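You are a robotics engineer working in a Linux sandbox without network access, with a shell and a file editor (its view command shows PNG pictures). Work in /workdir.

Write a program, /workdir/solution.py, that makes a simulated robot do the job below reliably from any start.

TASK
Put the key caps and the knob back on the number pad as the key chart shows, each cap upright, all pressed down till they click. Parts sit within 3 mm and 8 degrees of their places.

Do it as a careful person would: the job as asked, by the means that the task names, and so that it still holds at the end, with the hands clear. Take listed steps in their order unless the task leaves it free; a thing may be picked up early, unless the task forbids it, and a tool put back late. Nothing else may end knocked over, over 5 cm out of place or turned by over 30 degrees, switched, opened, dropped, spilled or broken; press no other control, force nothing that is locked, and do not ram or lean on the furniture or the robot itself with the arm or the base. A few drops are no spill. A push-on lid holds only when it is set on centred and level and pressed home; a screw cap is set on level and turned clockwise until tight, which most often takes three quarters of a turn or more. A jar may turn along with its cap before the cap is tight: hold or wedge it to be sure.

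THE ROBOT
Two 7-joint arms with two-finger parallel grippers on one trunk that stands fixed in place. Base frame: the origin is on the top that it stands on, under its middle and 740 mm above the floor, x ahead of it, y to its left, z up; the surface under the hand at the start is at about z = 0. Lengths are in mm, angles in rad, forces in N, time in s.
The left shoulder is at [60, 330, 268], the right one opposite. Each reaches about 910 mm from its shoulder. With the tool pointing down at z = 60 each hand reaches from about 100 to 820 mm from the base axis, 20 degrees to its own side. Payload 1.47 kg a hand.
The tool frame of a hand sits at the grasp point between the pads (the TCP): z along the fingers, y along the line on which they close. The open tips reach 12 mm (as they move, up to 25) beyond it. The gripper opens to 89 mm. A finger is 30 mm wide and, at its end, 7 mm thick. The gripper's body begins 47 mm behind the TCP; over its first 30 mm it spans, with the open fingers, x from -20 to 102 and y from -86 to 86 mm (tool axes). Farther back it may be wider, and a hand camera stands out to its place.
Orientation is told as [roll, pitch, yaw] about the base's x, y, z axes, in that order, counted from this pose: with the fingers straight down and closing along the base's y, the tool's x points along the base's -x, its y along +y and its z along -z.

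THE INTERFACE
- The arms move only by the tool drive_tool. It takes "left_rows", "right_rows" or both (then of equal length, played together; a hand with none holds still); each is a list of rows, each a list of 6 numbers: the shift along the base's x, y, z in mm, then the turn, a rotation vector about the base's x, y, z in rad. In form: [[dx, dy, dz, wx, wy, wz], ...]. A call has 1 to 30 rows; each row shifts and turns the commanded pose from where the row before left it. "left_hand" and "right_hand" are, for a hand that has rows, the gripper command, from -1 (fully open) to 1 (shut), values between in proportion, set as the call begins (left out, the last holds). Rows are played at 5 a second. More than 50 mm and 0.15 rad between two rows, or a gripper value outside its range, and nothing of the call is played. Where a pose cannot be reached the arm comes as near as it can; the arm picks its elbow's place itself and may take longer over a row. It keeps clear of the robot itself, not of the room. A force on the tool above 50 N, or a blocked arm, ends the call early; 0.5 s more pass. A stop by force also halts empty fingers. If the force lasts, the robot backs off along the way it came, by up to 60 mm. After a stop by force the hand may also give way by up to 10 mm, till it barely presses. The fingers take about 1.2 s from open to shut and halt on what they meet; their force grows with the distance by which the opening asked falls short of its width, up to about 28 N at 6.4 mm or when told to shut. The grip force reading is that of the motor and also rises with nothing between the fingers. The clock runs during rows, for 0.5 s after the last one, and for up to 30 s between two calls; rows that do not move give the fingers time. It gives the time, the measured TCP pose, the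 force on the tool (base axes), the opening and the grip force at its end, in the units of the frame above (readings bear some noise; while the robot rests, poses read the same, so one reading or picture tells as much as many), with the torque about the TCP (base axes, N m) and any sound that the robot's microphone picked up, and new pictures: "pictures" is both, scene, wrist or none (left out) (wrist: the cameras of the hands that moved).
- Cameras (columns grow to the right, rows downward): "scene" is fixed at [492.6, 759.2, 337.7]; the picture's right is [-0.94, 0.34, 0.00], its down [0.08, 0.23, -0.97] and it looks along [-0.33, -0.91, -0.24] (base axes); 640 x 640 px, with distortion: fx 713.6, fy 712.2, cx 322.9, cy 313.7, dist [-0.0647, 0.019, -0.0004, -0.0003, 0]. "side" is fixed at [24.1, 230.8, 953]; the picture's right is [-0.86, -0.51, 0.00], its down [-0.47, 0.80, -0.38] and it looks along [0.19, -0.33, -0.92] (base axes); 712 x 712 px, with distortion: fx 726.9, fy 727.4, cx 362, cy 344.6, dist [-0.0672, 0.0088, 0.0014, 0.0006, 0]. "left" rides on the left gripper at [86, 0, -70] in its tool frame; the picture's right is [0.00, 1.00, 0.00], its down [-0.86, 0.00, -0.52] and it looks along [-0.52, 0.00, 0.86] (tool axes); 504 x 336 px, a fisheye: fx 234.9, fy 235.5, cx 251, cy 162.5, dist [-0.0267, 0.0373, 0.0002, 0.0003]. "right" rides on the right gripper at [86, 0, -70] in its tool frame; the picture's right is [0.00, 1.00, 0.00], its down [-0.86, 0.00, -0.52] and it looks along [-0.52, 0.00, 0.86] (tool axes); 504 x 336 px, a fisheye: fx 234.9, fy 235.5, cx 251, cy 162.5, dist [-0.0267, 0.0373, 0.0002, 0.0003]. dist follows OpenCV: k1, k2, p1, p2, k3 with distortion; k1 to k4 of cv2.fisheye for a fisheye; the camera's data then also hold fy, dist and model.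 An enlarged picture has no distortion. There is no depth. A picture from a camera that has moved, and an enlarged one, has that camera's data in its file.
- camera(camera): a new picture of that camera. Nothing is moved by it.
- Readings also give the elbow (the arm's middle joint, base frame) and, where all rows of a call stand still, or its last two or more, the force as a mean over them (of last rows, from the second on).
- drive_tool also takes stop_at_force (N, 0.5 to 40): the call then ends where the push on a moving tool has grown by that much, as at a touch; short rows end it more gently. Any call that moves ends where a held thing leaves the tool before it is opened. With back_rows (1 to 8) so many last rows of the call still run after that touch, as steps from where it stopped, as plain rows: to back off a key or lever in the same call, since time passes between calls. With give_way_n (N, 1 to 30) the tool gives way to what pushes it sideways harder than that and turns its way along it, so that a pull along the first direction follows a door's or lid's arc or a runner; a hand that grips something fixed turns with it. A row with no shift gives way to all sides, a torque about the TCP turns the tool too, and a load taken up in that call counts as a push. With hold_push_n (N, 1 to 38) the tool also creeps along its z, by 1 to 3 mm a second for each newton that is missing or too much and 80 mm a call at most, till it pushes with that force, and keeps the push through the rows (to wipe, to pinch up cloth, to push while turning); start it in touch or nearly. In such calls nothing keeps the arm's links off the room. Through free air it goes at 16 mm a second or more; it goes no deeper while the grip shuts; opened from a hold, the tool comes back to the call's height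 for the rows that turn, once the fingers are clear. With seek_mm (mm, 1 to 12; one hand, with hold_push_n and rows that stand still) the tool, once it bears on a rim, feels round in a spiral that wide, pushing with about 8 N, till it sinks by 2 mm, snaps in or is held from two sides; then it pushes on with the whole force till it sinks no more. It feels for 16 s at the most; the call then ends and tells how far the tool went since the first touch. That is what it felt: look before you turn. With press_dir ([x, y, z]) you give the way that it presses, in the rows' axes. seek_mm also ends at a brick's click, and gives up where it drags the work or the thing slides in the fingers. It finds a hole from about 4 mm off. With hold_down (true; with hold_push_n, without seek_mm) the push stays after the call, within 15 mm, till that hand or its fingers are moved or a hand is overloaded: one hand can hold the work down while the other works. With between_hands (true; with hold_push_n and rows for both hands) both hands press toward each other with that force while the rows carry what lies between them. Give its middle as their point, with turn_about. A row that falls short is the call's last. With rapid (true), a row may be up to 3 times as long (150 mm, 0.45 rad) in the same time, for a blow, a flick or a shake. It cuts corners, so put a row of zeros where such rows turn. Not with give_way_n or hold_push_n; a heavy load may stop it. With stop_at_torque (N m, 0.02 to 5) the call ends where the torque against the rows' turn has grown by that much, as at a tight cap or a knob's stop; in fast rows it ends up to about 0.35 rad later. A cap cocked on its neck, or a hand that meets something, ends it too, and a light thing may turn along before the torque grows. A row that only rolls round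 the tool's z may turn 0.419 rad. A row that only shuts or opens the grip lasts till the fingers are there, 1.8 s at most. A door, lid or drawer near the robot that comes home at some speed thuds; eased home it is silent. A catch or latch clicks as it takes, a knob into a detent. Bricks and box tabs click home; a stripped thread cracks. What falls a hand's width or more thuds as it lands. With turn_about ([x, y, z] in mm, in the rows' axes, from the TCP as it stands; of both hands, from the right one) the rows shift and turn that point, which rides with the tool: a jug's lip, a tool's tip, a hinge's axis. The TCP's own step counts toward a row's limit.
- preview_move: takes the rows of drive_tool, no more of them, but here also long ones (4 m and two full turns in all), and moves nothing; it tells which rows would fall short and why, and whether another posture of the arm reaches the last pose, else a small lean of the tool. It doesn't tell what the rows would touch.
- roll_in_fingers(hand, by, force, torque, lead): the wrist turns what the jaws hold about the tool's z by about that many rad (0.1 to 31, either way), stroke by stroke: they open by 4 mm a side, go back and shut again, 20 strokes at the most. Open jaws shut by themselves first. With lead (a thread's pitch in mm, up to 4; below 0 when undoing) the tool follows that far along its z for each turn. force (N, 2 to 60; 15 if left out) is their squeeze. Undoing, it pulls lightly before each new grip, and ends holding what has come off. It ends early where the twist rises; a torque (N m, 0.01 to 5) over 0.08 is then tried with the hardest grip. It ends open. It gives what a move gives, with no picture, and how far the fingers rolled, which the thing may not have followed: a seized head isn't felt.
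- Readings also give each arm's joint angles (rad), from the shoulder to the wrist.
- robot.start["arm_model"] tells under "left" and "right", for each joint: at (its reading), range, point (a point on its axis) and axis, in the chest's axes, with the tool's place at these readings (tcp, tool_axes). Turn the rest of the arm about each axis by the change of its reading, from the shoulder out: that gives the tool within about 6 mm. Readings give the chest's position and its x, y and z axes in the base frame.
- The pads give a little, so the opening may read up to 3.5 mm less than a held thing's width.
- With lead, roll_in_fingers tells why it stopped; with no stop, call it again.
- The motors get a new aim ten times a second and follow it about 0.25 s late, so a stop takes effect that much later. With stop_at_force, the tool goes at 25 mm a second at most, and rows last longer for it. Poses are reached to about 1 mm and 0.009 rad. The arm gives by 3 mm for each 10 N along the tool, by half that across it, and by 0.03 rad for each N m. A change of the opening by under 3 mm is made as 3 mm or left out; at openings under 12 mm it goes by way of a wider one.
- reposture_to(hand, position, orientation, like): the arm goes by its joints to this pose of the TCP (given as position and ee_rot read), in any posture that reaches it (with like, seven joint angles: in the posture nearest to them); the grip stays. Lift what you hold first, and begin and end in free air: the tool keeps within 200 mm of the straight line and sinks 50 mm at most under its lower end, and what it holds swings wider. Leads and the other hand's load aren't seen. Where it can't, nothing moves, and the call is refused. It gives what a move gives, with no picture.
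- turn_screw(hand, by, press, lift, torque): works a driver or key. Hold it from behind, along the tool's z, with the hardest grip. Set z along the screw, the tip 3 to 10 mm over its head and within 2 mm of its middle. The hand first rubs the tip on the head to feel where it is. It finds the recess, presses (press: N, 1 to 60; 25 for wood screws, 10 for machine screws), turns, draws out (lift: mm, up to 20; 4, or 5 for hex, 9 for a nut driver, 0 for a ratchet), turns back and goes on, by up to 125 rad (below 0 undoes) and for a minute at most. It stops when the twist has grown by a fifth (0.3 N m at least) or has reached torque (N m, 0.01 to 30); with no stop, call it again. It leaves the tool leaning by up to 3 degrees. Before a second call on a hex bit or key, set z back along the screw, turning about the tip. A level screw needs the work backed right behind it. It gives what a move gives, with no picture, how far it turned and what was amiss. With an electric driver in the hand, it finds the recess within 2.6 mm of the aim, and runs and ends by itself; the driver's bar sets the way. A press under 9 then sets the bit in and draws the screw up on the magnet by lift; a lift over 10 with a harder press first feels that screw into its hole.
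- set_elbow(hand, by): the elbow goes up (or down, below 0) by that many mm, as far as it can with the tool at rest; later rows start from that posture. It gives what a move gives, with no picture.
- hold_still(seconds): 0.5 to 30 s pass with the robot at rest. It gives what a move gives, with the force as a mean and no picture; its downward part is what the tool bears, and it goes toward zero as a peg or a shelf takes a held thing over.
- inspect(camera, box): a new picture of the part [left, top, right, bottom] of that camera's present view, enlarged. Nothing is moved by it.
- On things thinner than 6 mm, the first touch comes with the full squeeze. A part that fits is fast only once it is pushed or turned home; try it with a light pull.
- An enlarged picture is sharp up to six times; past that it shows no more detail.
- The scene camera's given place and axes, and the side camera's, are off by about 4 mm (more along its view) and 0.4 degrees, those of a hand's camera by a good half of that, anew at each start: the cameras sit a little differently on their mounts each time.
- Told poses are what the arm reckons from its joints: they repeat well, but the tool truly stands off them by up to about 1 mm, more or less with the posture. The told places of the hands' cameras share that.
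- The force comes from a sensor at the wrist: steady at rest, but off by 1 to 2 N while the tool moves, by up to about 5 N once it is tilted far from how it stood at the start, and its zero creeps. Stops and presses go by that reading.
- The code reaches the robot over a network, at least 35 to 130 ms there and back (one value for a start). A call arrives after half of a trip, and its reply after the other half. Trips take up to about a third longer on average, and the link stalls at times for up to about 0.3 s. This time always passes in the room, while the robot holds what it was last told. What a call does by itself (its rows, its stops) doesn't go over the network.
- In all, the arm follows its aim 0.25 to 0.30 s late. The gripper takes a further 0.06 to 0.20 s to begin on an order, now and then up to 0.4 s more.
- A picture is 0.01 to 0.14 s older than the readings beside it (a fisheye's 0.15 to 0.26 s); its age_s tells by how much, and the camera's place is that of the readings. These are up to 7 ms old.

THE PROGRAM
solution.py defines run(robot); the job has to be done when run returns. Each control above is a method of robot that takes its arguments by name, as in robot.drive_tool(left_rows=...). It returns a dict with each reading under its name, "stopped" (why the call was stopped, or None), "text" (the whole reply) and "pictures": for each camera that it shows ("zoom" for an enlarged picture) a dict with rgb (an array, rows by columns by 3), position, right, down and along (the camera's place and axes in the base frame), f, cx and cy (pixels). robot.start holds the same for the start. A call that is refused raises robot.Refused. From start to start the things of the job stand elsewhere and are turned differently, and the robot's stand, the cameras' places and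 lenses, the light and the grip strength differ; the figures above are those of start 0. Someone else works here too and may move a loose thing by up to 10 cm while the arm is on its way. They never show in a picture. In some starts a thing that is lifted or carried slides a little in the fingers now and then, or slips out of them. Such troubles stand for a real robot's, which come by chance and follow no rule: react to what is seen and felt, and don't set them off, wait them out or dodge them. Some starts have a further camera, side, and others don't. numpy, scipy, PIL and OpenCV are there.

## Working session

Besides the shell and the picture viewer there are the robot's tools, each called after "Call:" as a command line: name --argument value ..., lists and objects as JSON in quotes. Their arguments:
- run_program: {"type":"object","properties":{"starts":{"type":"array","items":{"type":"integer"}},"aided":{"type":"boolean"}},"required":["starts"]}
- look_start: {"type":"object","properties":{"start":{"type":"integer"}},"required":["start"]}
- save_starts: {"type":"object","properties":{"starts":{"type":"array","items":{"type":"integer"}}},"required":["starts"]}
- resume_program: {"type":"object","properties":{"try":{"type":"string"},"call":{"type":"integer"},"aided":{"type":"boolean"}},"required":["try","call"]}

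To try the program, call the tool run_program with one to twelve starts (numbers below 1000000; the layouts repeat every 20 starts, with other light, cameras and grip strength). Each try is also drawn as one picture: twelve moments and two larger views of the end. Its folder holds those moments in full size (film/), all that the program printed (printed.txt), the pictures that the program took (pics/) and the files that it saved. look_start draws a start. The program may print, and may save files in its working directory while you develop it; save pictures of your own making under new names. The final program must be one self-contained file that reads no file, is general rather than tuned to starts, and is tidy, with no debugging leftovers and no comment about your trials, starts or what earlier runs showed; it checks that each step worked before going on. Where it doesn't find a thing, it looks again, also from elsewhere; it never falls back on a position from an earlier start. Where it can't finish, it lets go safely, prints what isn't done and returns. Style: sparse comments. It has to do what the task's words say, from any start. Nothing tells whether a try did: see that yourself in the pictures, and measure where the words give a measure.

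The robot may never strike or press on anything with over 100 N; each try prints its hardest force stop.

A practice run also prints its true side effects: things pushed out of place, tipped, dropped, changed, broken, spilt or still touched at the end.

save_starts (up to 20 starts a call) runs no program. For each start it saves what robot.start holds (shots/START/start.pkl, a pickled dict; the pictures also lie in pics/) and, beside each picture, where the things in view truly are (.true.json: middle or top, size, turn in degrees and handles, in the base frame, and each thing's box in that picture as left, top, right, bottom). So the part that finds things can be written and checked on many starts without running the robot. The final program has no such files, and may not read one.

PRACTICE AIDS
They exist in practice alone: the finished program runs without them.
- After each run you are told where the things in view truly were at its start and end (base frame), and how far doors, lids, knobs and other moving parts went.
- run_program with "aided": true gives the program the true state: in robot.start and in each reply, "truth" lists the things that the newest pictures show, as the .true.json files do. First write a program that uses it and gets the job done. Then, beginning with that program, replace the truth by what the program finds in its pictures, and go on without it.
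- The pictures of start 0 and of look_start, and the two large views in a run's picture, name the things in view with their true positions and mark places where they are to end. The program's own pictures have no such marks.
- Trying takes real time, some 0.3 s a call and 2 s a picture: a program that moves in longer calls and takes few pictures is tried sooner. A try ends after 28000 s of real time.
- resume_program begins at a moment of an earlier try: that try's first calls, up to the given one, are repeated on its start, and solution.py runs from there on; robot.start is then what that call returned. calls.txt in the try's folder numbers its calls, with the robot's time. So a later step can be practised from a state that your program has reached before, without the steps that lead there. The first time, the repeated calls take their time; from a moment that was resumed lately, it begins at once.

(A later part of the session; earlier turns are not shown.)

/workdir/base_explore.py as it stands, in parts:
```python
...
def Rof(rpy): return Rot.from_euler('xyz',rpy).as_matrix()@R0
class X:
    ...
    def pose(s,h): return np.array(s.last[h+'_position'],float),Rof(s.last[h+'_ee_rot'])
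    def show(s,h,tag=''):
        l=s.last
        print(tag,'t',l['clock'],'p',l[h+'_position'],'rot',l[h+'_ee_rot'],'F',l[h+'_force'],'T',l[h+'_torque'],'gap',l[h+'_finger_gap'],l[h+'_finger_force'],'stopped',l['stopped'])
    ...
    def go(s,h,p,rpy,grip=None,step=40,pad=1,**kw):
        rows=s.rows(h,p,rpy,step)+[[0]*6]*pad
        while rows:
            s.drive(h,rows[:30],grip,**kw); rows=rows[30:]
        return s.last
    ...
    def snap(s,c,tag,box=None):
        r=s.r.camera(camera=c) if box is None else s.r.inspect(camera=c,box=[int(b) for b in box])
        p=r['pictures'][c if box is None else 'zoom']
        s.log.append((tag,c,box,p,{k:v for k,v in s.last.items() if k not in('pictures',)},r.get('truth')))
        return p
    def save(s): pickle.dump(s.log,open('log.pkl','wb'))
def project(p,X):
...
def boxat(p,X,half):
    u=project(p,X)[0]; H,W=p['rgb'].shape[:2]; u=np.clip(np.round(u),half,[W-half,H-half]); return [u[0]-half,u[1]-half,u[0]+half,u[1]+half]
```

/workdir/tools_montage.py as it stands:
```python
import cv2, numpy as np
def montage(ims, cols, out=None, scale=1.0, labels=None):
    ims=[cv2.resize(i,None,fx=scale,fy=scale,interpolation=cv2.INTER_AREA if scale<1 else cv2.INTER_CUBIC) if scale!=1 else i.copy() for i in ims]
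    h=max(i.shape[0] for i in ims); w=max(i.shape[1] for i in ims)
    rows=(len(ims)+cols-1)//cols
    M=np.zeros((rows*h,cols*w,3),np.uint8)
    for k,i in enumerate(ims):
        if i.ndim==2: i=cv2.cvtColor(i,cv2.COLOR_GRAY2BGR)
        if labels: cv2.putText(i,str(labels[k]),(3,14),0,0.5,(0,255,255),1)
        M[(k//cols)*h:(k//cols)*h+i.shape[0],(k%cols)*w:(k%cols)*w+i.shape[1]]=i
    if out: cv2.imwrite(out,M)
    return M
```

View /workdir/tmp/a.png

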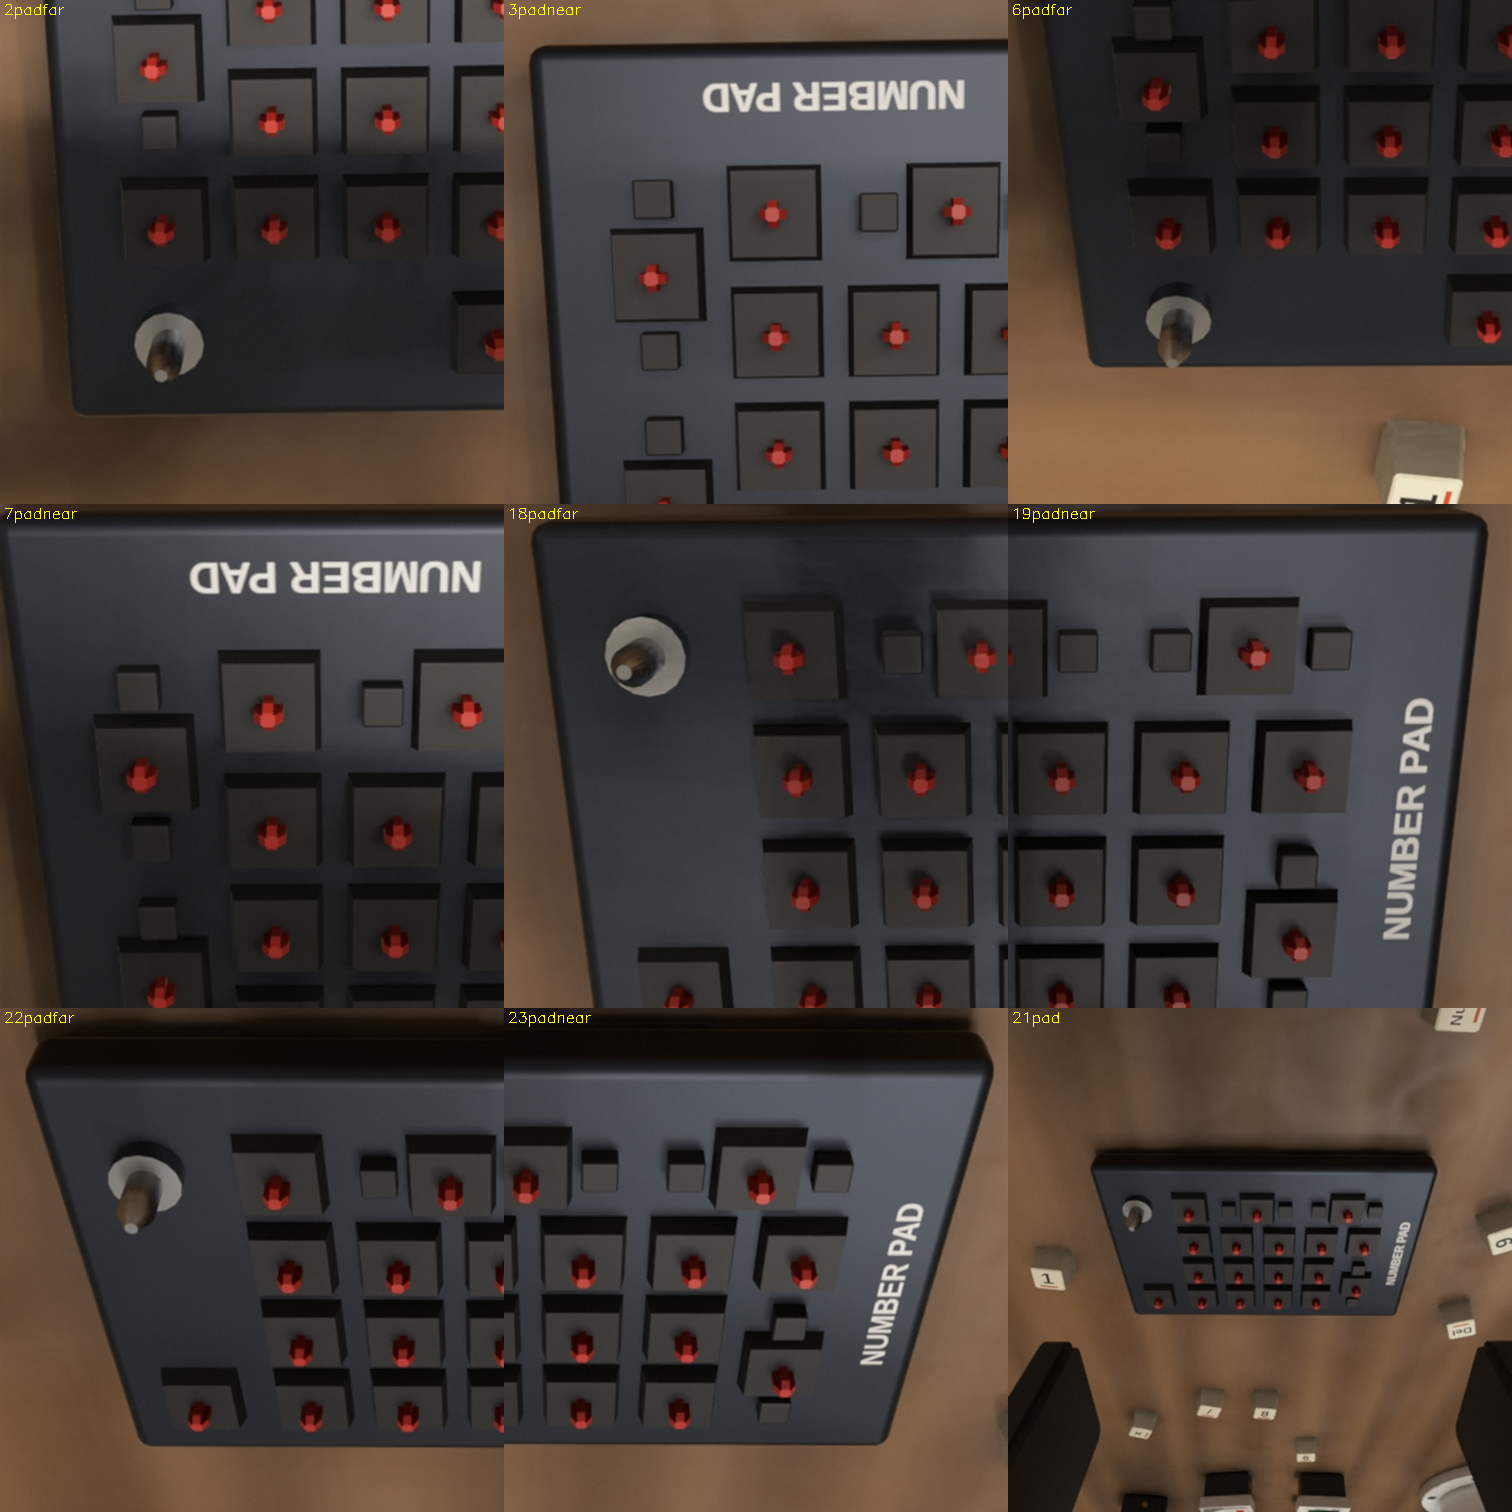

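View /workdir/tmp/b.png

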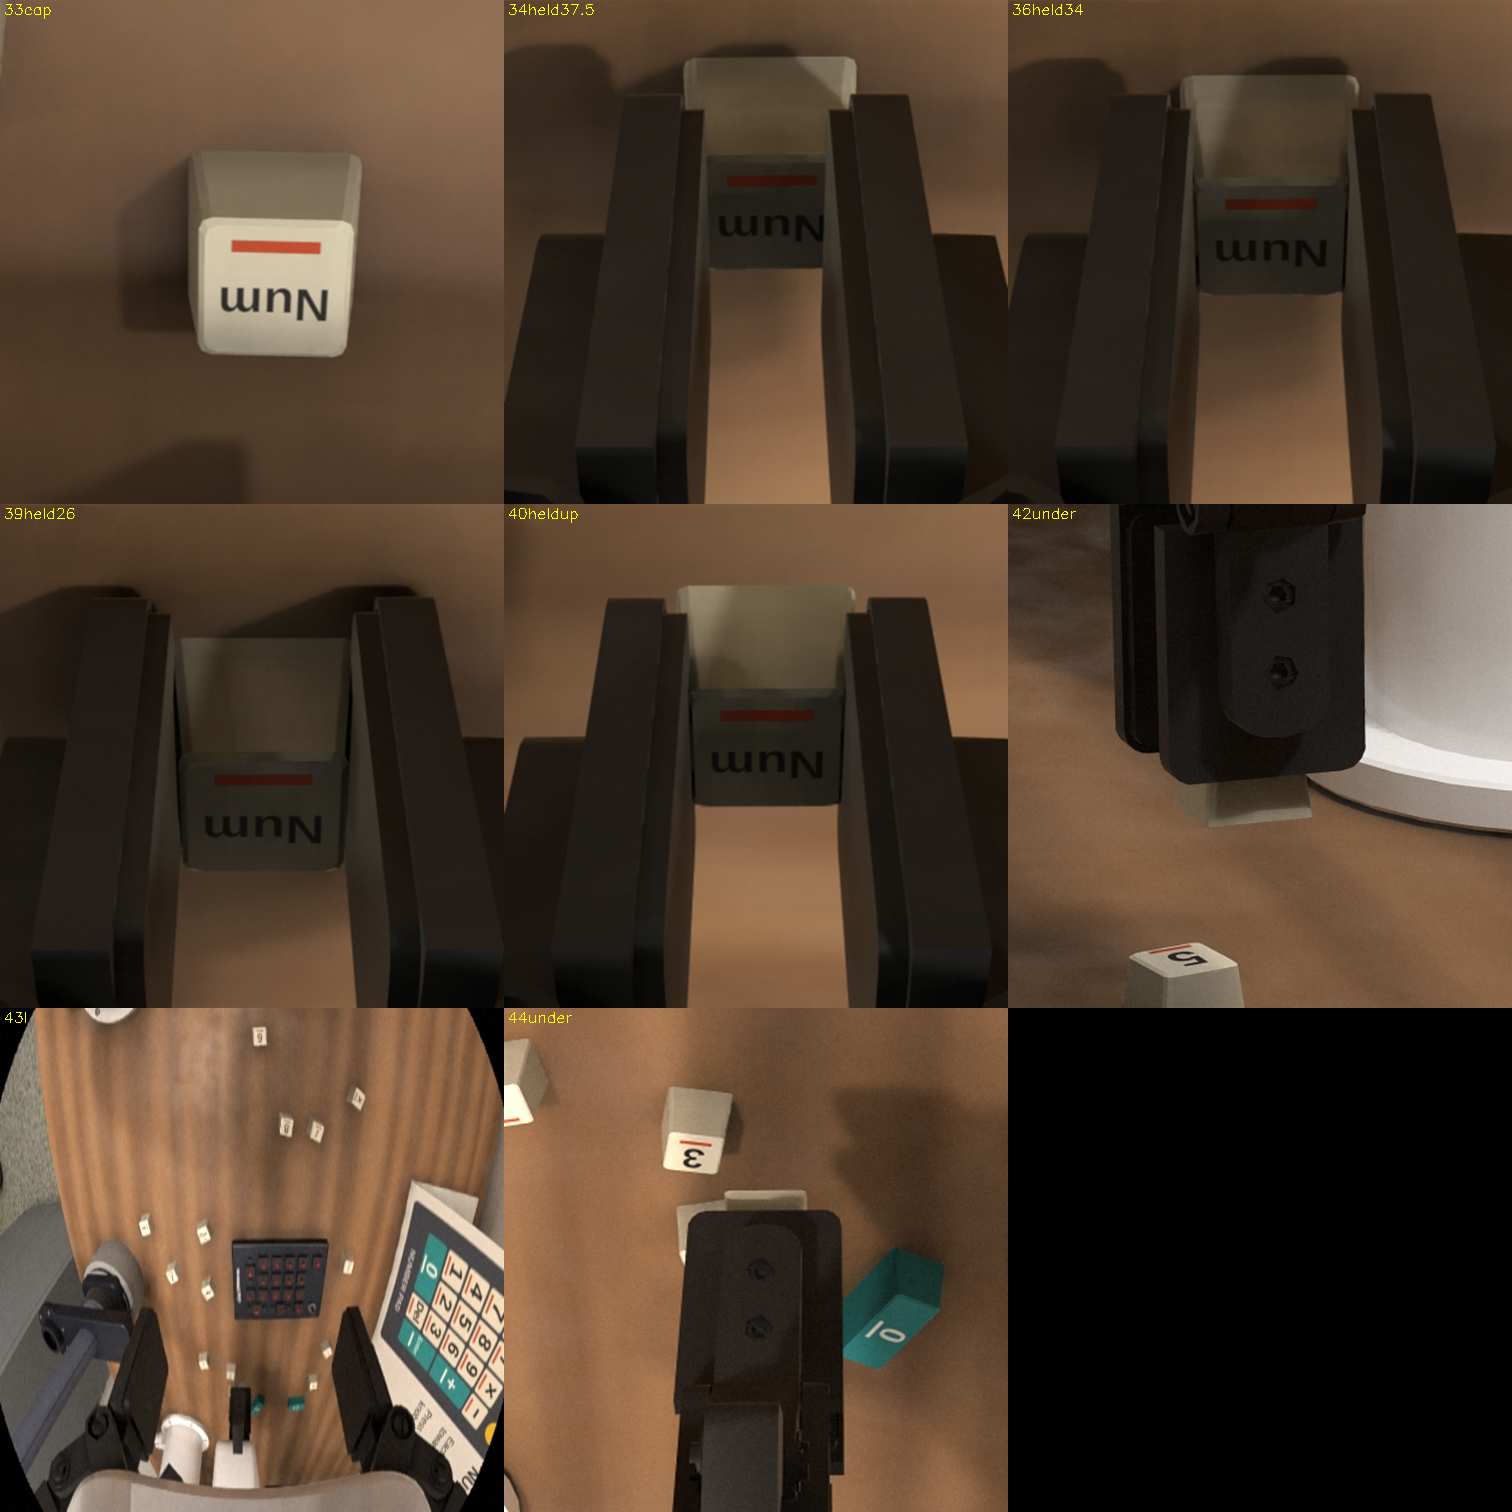

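View /workdir/runs/005_start0/film.png

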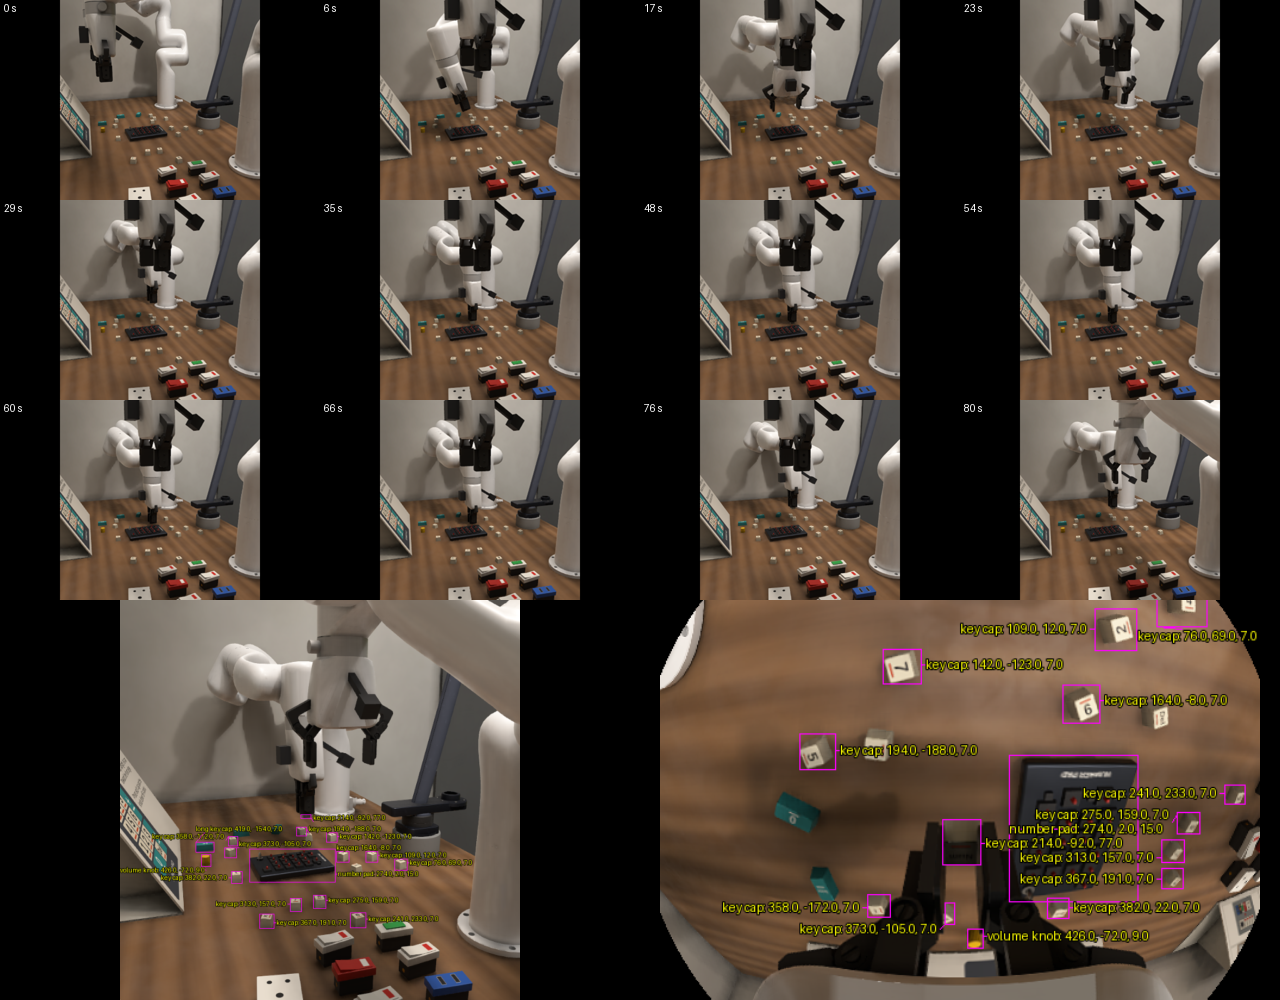

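```bash
cd /workdir; python3 -c "
import pickle
L=pickle.load(open('runs/005_start0/log.pkl','rb'))
for l in L:
    if l[0] in('full','scene','heldup'):
        r=l[4]; print(r['right_position'],r['right_ee_rot'],r['right_joint angles'],r['right_elbow'])
print(L[-1][4].keys())
from tools_montage import *
montage([cv2.imread(f'shots/{s}/pics/000_scene.png') for s in range(20)],5,'tmp/a.png',scale=0.55,labels=list(range(20)))
"
```

```text
[287.4, 1.9, 121.7] [0.002, 0.3, -0.005] [1.553, 0.094, -0.705, 2.262, 0.333, 1.033, -2.496] [95.0, -262.9, 555.9]
[256.0, 2.2, 120.7] [0.0, 0.0, 0.004] [1.716, -0.143, -0.677, 2.501, -0.133, 0.757, -2.007] [93.1, -326.9, 564.0]
[263.2, -12.2, 121.0] [0.0, 0.0, 0.899] [1.751, -0.19, -0.75, 2.527, -0.187, 0.763, -2.896] [98.1, -341.1, 563.0]
[289.3, 21.7, 110.1] [0.004, 0.403, 0.903] [2.972, -1.107, -1.634, 1.911, -0.862, 1.656, -2.375] [329.2, -323.2, 396.1]
[273.8, 8.2, 113.2] [-0.003, 0.199, 1.571] [2.822, -1.136, -1.463, 2.197, -1.101, 1.595, -2.85] [327.0, -363.0, 396.1]
[269.3, -56.2, 127.0] [-0.004, -0.239, 1.587] [2.183, -1.44, -1.281, 2.677, -1.293, 1.344, -2.983] [266.8, -537.1, 320.9]
[229.0, -22.5, 130.4] [0.0, -0.204, 0.501] [2.433, -1.096, -1.208, 2.644, -1.243, 1.299, -1.635] [283.1, -457.0, 419.0]
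[268.8, 7.7, 122.1] [0.0, 0.1, -0.796] [2.515, -0.965, -1.424, 2.403, -0.981, 1.143, -0.642] [282.0, -427.0, 441.0]
[239.8, -107.6, 59.9] [-0.005, -0.002, 0.003] [2.164, -1.175, -1.403, 2.772, -1.269, 1.265, -1.365] [252.1, -522.0, 389.1]
[211.8, -107.0, 100.3] [0.0, 0.004, -0.002] [2.136, -1.208, -1.204, 2.801, -1.107, 1.344, -1.33] [244.9, -529.2, 389.9]
[214.2, -93.7, 103.3] [0.052, -0.002, 0.002] [2.143, -1.21, -1.213, 2.796, -1.131, 1.299, -1.328] [247.0, -528.1, 388.9]
dict_keys(['stopped', 'text', 'clock', 'left_position', 'left_ee_rot', 'left_force', 'left_mean force', 'left_torque', 'left_finger_gap', 'left_finger_force', 'left_joint angles', 'left_elbow', 'right_position', 'right_ee_rot', 'right_force', 'right_mean force', 'right_torque', 'right_finger_gap', 'right_finger_force', 'right_joint angles', 'right_elbow', "left joints allow a turn about the tool's z of", 'chest position', 'chest axes', 'hardest press of base, trunk or arm so far', 'stops so far'])
```

View /workdir/tmp/a.png

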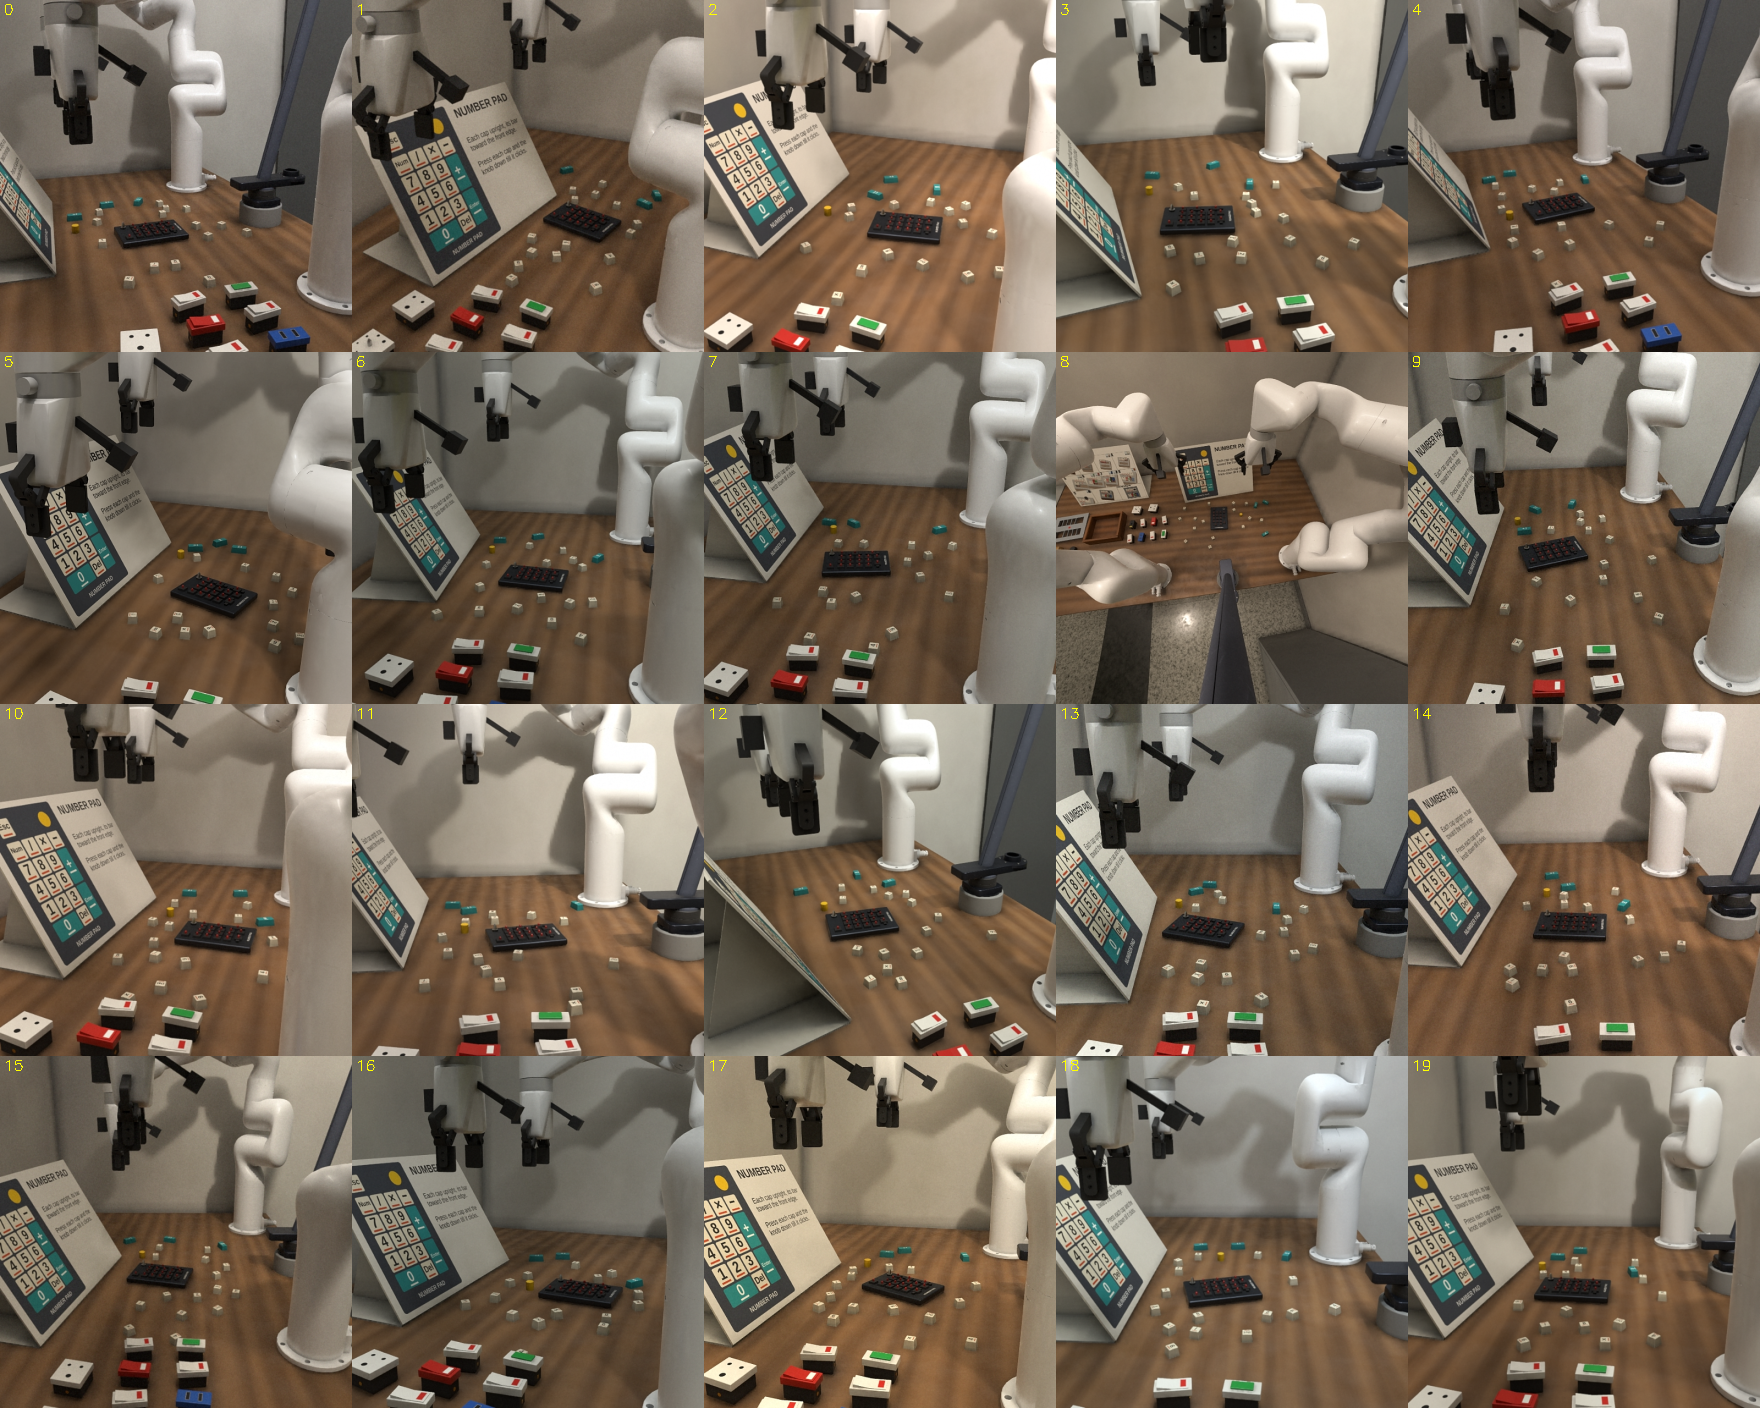

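```bash
cd /workdir; cat > tmp/ba.py <<'E'
import sys; sys.path.insert(0,'.')
from base_explore import *
from scipy.optimize import least_squares
L=pickle.load(open('runs/005_start0/log.pkl','rb'))
P=19.05
cells=[(0,5.3),(0,4),(1,4),(2,4),(3,4),(0,3),(1,3),(2,3),(3,2.5),(0,2),(1,2),(2,2),(0,1),(1,1),(2,1),(3,0.5),(0.5,0),(2,0)]
S=np.array([[(c-1.5)*P,-46+r*P,21] for c,r in cells])
def toworld(S,q): 
    c,s=np.cos(q[2]),np.sin(q[2]); return np.c_[q[0]+c*S[:,0]-s*S[:,1],q[1]+s*S[:,0]+c*S[:,1],S[:,2]]
obs=[]
for l in L[:32]:
    if not l[0].startswith('pad'): continue
    p=l[3]; im=p['rgb'].astype(np.float32)
    red=(im[...,0]-np.maximum(im[...,1],im[...,2]))/(im[...,0]+12)
    m=(red>0.36).astype(np.uint8)
    n,lab,st,ce=cv2.connectedComponentsWithStats(m)
    W=toworld(S,[274,2,-np.pi/2]); U=project(p,W)
    for i,u in enumerate(U):
        sc=p['f']/((W[i]-p['position'])@p['along'])
        if min(u)<6*sc or max(u)>504-6*sc: continue
        ok=[k for k in range(1,n) if 6<st[k,4]/sc**2<35 and np.linalg.norm(ce[k]-u)<6*sc]
        if len(ok)==1: obs.append((p,i,ce[ok[0]],sc,tuple(l[4]['right_position'])))
print(len(obs))
views=sorted(set(o[4] for o in obs))
def adj(p,c,d=np.zeros(3)):
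    R=np.array([p['right'],p['down'],p['along']]).T
    R2=R@Rot.from_rotvec(c[3:]*1e-3).as_matrix()
    return dict(p,position=p['position']+R@c[:3]+d,right=R2[:,0],down=R2[:,1],along=R2[:,2])
def res(v):
    c=v[:6]; X=v[6:6+54].reshape(-1,3); D=v[60:].reshape(-1,3)
    return np.r_[np.concatenate([(project(adj(p,c,D[views.index(w)]),X[i])[0]-u)/sc for p,i,u,sc,w in obs]),D.ravel()*0.3]
r=least_squares(res,np.r_[np.zeros(6),toworld(S,[274,2,-np.pi/2]).ravel(),np.zeros(3*len(views))])
np.set_printoptions(precision=2,suppress=True)
print(r.x[:6],np.std(r.fun)); print(r.x[6:60].reshape(-1,3)); print(r.x[60:].reshape(-1,3))
pickle.dump((r.x,views),open('tmp/ba.pkl','wb'))
E
python3 tmp/ba.py
```

```text
263
[-0.25  0.24 -1.62  5.29 -2.5   6.38] 0.10443769902400195
[[328.35  32.14  19.83]
 [306.1   32.06  19.88]
 [306.08  12.89  19.92]
 [306.2   -6.25  19.8 ]
 [306.24 -25.44  19.77]
 [286.97  32.07  19.84]
 [286.97  12.87  19.91]
 [287.03  -6.3   19.78]
 [277.48 -25.52  19.72]
 [267.75  31.99  19.81]
 [267.75  12.8   19.87]
 [267.82  -6.36  19.79]
 [248.58  31.91  19.79]
 [248.59  12.75  19.84]
 [248.64  -6.43  19.76]
 [239.08 -25.62  19.69]
 [229.41  22.29  19.8 ]
 [229.47  -6.48  19.72]]
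[[ 0.23 -0.23 -0.1 ]
 [ 0.01  0.12  0.02]
 [ 0.    0.4   0.36]
 [-0.11 -0.25  0.27]
 [ 0.31 -0.28 -0.23]
 [-0.16  0.03  0.  ]
 [-0.13  0.32  0.08]
 [-0.15 -0.1  -0.4 ]]
```

```bash
cd /workdir; cat > tmp/geo.py <<'E'
import sys; sys.path.insert(0,'.')
from base_explore import *
from tools_montage import *
L=pickle.load(open('runs/005_start0/log.pkl','rb'))
v,views=pickle.load(open('tmp/ba.pkl','rb'))
def adj(p,c,d=np.zeros(3)):
    R=np.array([p['right'],p['down'],p['along']]).T
    R2=R@Rot.from_rotvec(c[3:]*1e-3).as_matrix()
    return dict(p,position=p['position']+R@c[:3]+d,right=R2[:,0],down=R2[:,1],along=R2[:,2])
D=v[60:].reshape(-1,3)
pics=[adj(l[3],v[:6],D[views.index(tuple(l[4]['right_position']))]) for l in L[:32] if l[0].startswith('pad')]
o=np.array([267.78,3.22]); a=-np.pi/2-0.002
def W(u,v,z):
    c,s=np.cos(a),np.sin(a); return np.stack([o[0]+c*u-s*v,o[1]+s*u+c*v,z+0*u],-1)
def rect(p,u0,v0,z,hw,hh,res):
    u,vv=np.meshgrid(np.arange(-hw*res,hw*res+1)/res+u0,v0-np.arange(-hh*res,hh*res+1)/res)
    U=project(p,W(u,vv,z).reshape(-1,3)).reshape(u.shape+(2,)).astype(np.float32)
    return cv2.remap(p['rgb'],U[...,0],U[...,1],cv2.INTER_LINEAR), (U.min()>0 and U.max()<503)
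def best(name,u0,v0,hw,hh,zs):
    out=[]
    for z in zs:
        ims=[r for r,ok in (rect(p,u0,v0,z,hw,hh,6) for p in pics) if ok]
        A=np.array([i[...,0].ravel() for i in ims],float); A-=A.mean(1,keepdims=True); A/=np.linalg.norm(A,axis=1,keepdims=True)
        out.append((A@A.T).mean())
    print(name,zs[int(np.argmax(out))],max(out),len(ims))
    return zs[int(np.argmax(out))]
zl=best('label',0,-56,24,5,np.arange(8,16,0.1))
zt=best('tip',-9.6,0,1.6,1.6,np.arange(18,26,0.1))
zs=best('shaft',28.8,60.6,1.6,1.6,np.arange(25,32,0.1))
zc=best('collar',28.8,60.6,7,7,np.arange(10,20,0.1))
zh=best('housing',9.6,-38.4,9,9,np.arange(12,20,0.1))
ims=[]
for z in [zl,zh]:
    im=np.median([rect(p,0,6,z,55,80,5)[0] for p in pics[::3]],axis=0).astype(np.uint8)[...,::-1].copy()
    for u in [-48,48]: cv2.line(im,(int((u+55)*5),0),(int((u+55)*5),800),(0,255,0),1)
    for vv in [-64,78]: cv2.line(im,(0,int((86-vv)*5)),(550,int((86-vv)*5)),(0,255,0),1)
    ims.append(im)
montage(ims,2,'tmp/a.png',scale=1.3)
E
python3 tmp/geo.py
```

```text
label 13.39999999999998 0.9441775652748873 11
tip 22.10000000000006 0.9168819610601999 18
shaft 27.90000000000004 0.655308538013448 16
collar 17.49999999999997 0.7636763652082391 16
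housing 19.89999999999997 0.4678393685365637 16
```

View /workdir/tmp/a.png

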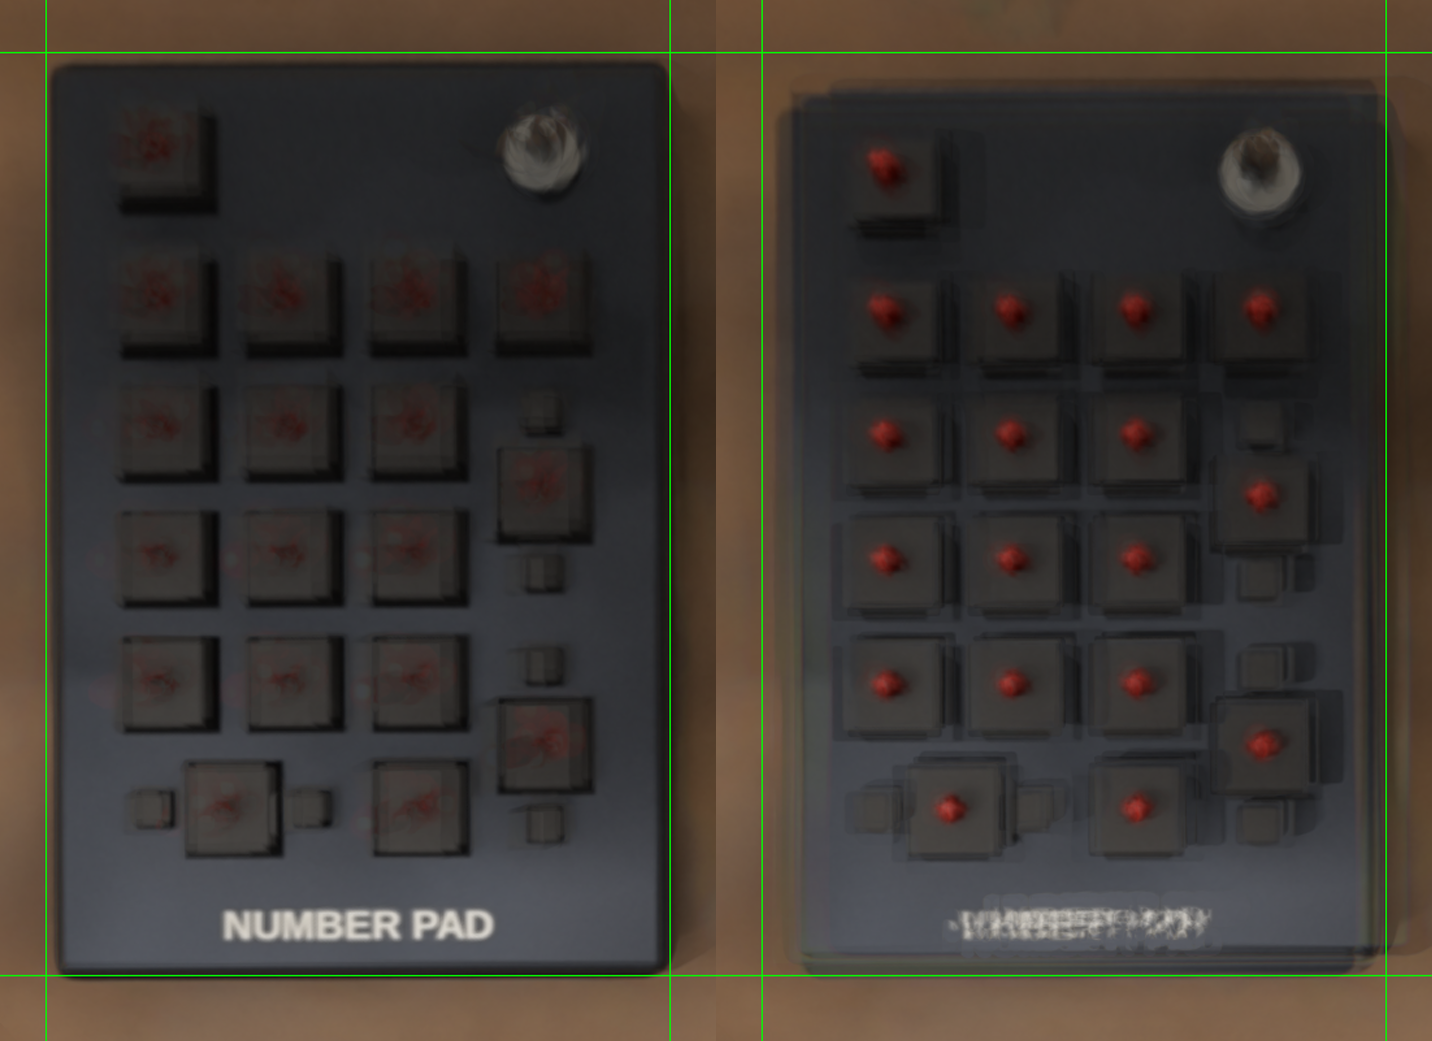

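```bash
cd /workdir; cat >> base_explore.py <<'E'
def adj(p,c):
    c=np.asarray(c,float)
    R=np.array([p['right'],p['down'],p['along']]).T
    R2=R@Rot.from_rotvec(c[3:]*1e-3).as_matrix()
    return dict(p,position=p['position']+R@c[:3],right=R2[:,0],down=R2[:,1],along=R2[:,2])
def rectify(p,c,z,hx,hy,res,a=0.):
    u,v=np.meshgrid(np.arange(-round(hx*res),round(hx*res)+1)/res,-np.arange(-round(hy*res),round(hy*res)+1)/res)
    co,si=np.cos(a),np.sin(a)
    W=np.stack([c[0]+co*u-si*v,c[1]+si*u+co*v,z+0*u],-1)
    U=project(p,W.reshape(-1,3)).reshape(u.shape+(2,)).astype(np.float32)
    return cv2.remap(p['rgb'],U[...,0],U[...,1],cv2.INTER_LINEAR),W
def tcp_for_cam(c,yaw,pitch):
    return np.array(c,float)-Rof([0,pitch,yaw])@np.array([86,0,-70.])
E
cat base_explore.py > solution.py; cat >> solution.py <<'E'
def run(robot):
    x=X(robot)
    for h,sg in(('right',-1),('left',1)):
        p=x.pose(h)[0]
        x.go(h,[p[0],p[1],max(p[2],330)],[0,0,0])
    for h,sg in(('right',-1),('left',1)):
        x.go(h,[430,sg*300,330],[0,0,sg*0.5]); print(x.last[h+'_joint angles'],x.last[h+'_elbow'])
    for h,sg in(('right',-1),('left',1)):
        x.go(h,tcp_for_cam([290,sg*130,370],0,0.4),[0,0.4,0],pad=3); x.show(h); print(x.last[h+'_joint angles'],x.last[h+'_elbow'])
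        p=x.snap(h,'survey')
        for cx in (150,370):
            for cy in (60,270):
                x.snap(h,'tile',boxat(p,[cx,sg*cy,10],80))
        x.go(h,[350,sg*100,300],[0,0,0],pad=3); x.show(h)
        p=x.snap(h,'chartfull')
        x.snap(h,'chart',boxat(p,[540,0,100],130))
        x.go(h,[430,sg*300,330],[0,0,sg*0.5]); print(x.last[h+'_joint angles'],x.last[h+'_elbow'])
    x.save()
E
```

```text
(no output)
```

Call:
run_program --starts '[0]'

```text
start 0: the program ran to its end; ended at 19 s after 24 calls; force stops 0; side effects: none; picture: runs/006_start0/film.png
truly, at the start (base frame, mm): number pad middle [274.0, 2.0, 15.0], turned -90.0 degrees; volume knob middle [426.0, -72.0, 9.0], turned 124.0 degrees; key cap middle [373.0, -105.0, 7.0], turned -57.0 degrees; key cap middle [212.0, -107.0, 7.0], turned -91.0 degrees; key cap middle [313.0, 157.0, 7.0], turned 164.0 degrees; key cap middle [367.0, 191.0, 7.0], turned -114.0 degrees; key cap middle [358.0, -172.0, 7.0], turned -174.0 degrees; key cap middle [142.0, -123.0, 7.0], turned 11.0 degrees; key cap middle [275.0, 159.0, 7.0], turned 172.0 degrees; key cap middle [164.0, -8.0, 7.0], turned -62.0 degrees; long key cap middle [419.0, -154.0, 7.0], turned -93.0 degrees; key cap middle [76.0, 69.0, 7.0], turned 100.0 degrees; key cap middle [194.0, -188.0, 7.0], turned 11.0 degrees; key cap middle [241.0, 233.0, 7.0], turned -177.0 degrees; key cap middle [382.0, 22.0, 7.0], turned 172.0 degrees; key cap middle [109.0, 12.0, 7.0], turned -156.0 degrees
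truly, at the end (base frame, mm): number pad middle [274.0, 2.0, 15.0], turned -90.0 degrees; volume knob middle [426.0, -72.0, 9.0], turned 124.0 degrees; key cap middle [373.0, -105.0, 7.0], turned -57.0 degrees; key cap middle [212.0, -107.0, 7.0], turned -91.0 degrees; key cap middle [313.0, 157.0, 7.0], turned 164.0 degrees; key cap middle [367.0, 191.0, 7.0], turned -114.0 degrees; key cap middle [358.0, -172.0, 7.0], turned -174.0 degrees; key cap middle [142.0, -123.0, 7.0], turned 11.0 degrees; key cap middle [275.0, 159.0, 7.0], turned 172.0 degrees; key cap middle [164.0, -8.0, 7.0], turned -62.0 degrees; long key cap middle [419.0, -154.0, 7.0], turned -93.0 degrees; key cap middle [76.0, 69.0, 7.0], turned 100.0 degrees; key cap middle [194.0, -188.0, 7.0], turned 11.0 degrees; key cap middle [241.0, 233.0, 7.0], turned -177.0 degrees; key cap middle [382.0, 22.0, 7.0], turned 172.0 degrees; key cap middle [109.0, 12.0, 7.0], turned -156.0 degrees
[1.159, -0.606, -0.803, 2.096, -0.421, 1.494, -2.155] [40.0, -471.0, 529.9]
[0.494, -0.393, -0.337, 2.112, -0.126, 1.403, -2.445] [10.1, 377.0, 557.9]
 t 8.1 p [343.1, -129.9, 271.7] rot [-0.002, 0.401, 0.002] F [0.1, -0.2, 0.2] T [-0.01, 0.05, -0.02] gap 88.7 0.2 stopped None
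[1.567, -0.283, -0.972, 2.058, 0.005, 1.573, -2.492] [102.8, -383.0, 558.1]
 t 10.4 p [349.7, -99.9, 299.8] rot [0.001, 0.003, 0.002] F [0.0, -0.5, 0.1] T [0.06, -0.01, 0.0] gap 88.7 0.1 stopped None
[1.185, -0.618, -0.817, 2.093, -0.436, 1.506, -2.136] [42.9, -475.1, 528.0]
 t 14.9 p [341.8, 131.0, 272.0] rot [0.004, 0.401, 0.009] F [0.7, -0.2, 0.2] T [0.03, 0.06, 0.03] gap 88.7 0.0 stopped None
[0.716, -0.157, -0.216, 2.059, 0.157, 1.588, -2.651] [71.2, 335.0, 565.0]
 t 17.2 p [350.2, 99.6, 299.8] rot [0.0, 0.0, -0.004] F [0.2, 0.0, -0.4] T [0.02, 0.02, 0.0] gap 88.7 0.1 stopped None
[0.49, -0.391, -0.332, 2.112, -0.131, 1.401, -2.435] [10.0, 376.0, 557.9]
```

```bash
cd /workdir; python3 -c "
from tools_montage import *
import pickle
L=pickle.load(open('runs/006_start0/log.pkl','rb'))
ims=[l[3]['rgb'][...,::-1].copy() for l in L]; lab=[str(i)+l[0] for i,l in enumerate(L)]
k=[0,1,2,3,4,5,6,7,9,11,12,13]
montage([ims[i] for i in k],4,'tmp/a.png',labels=[lab[i] for i in k],scale=0.9)
"
```

```text
(no output)
```

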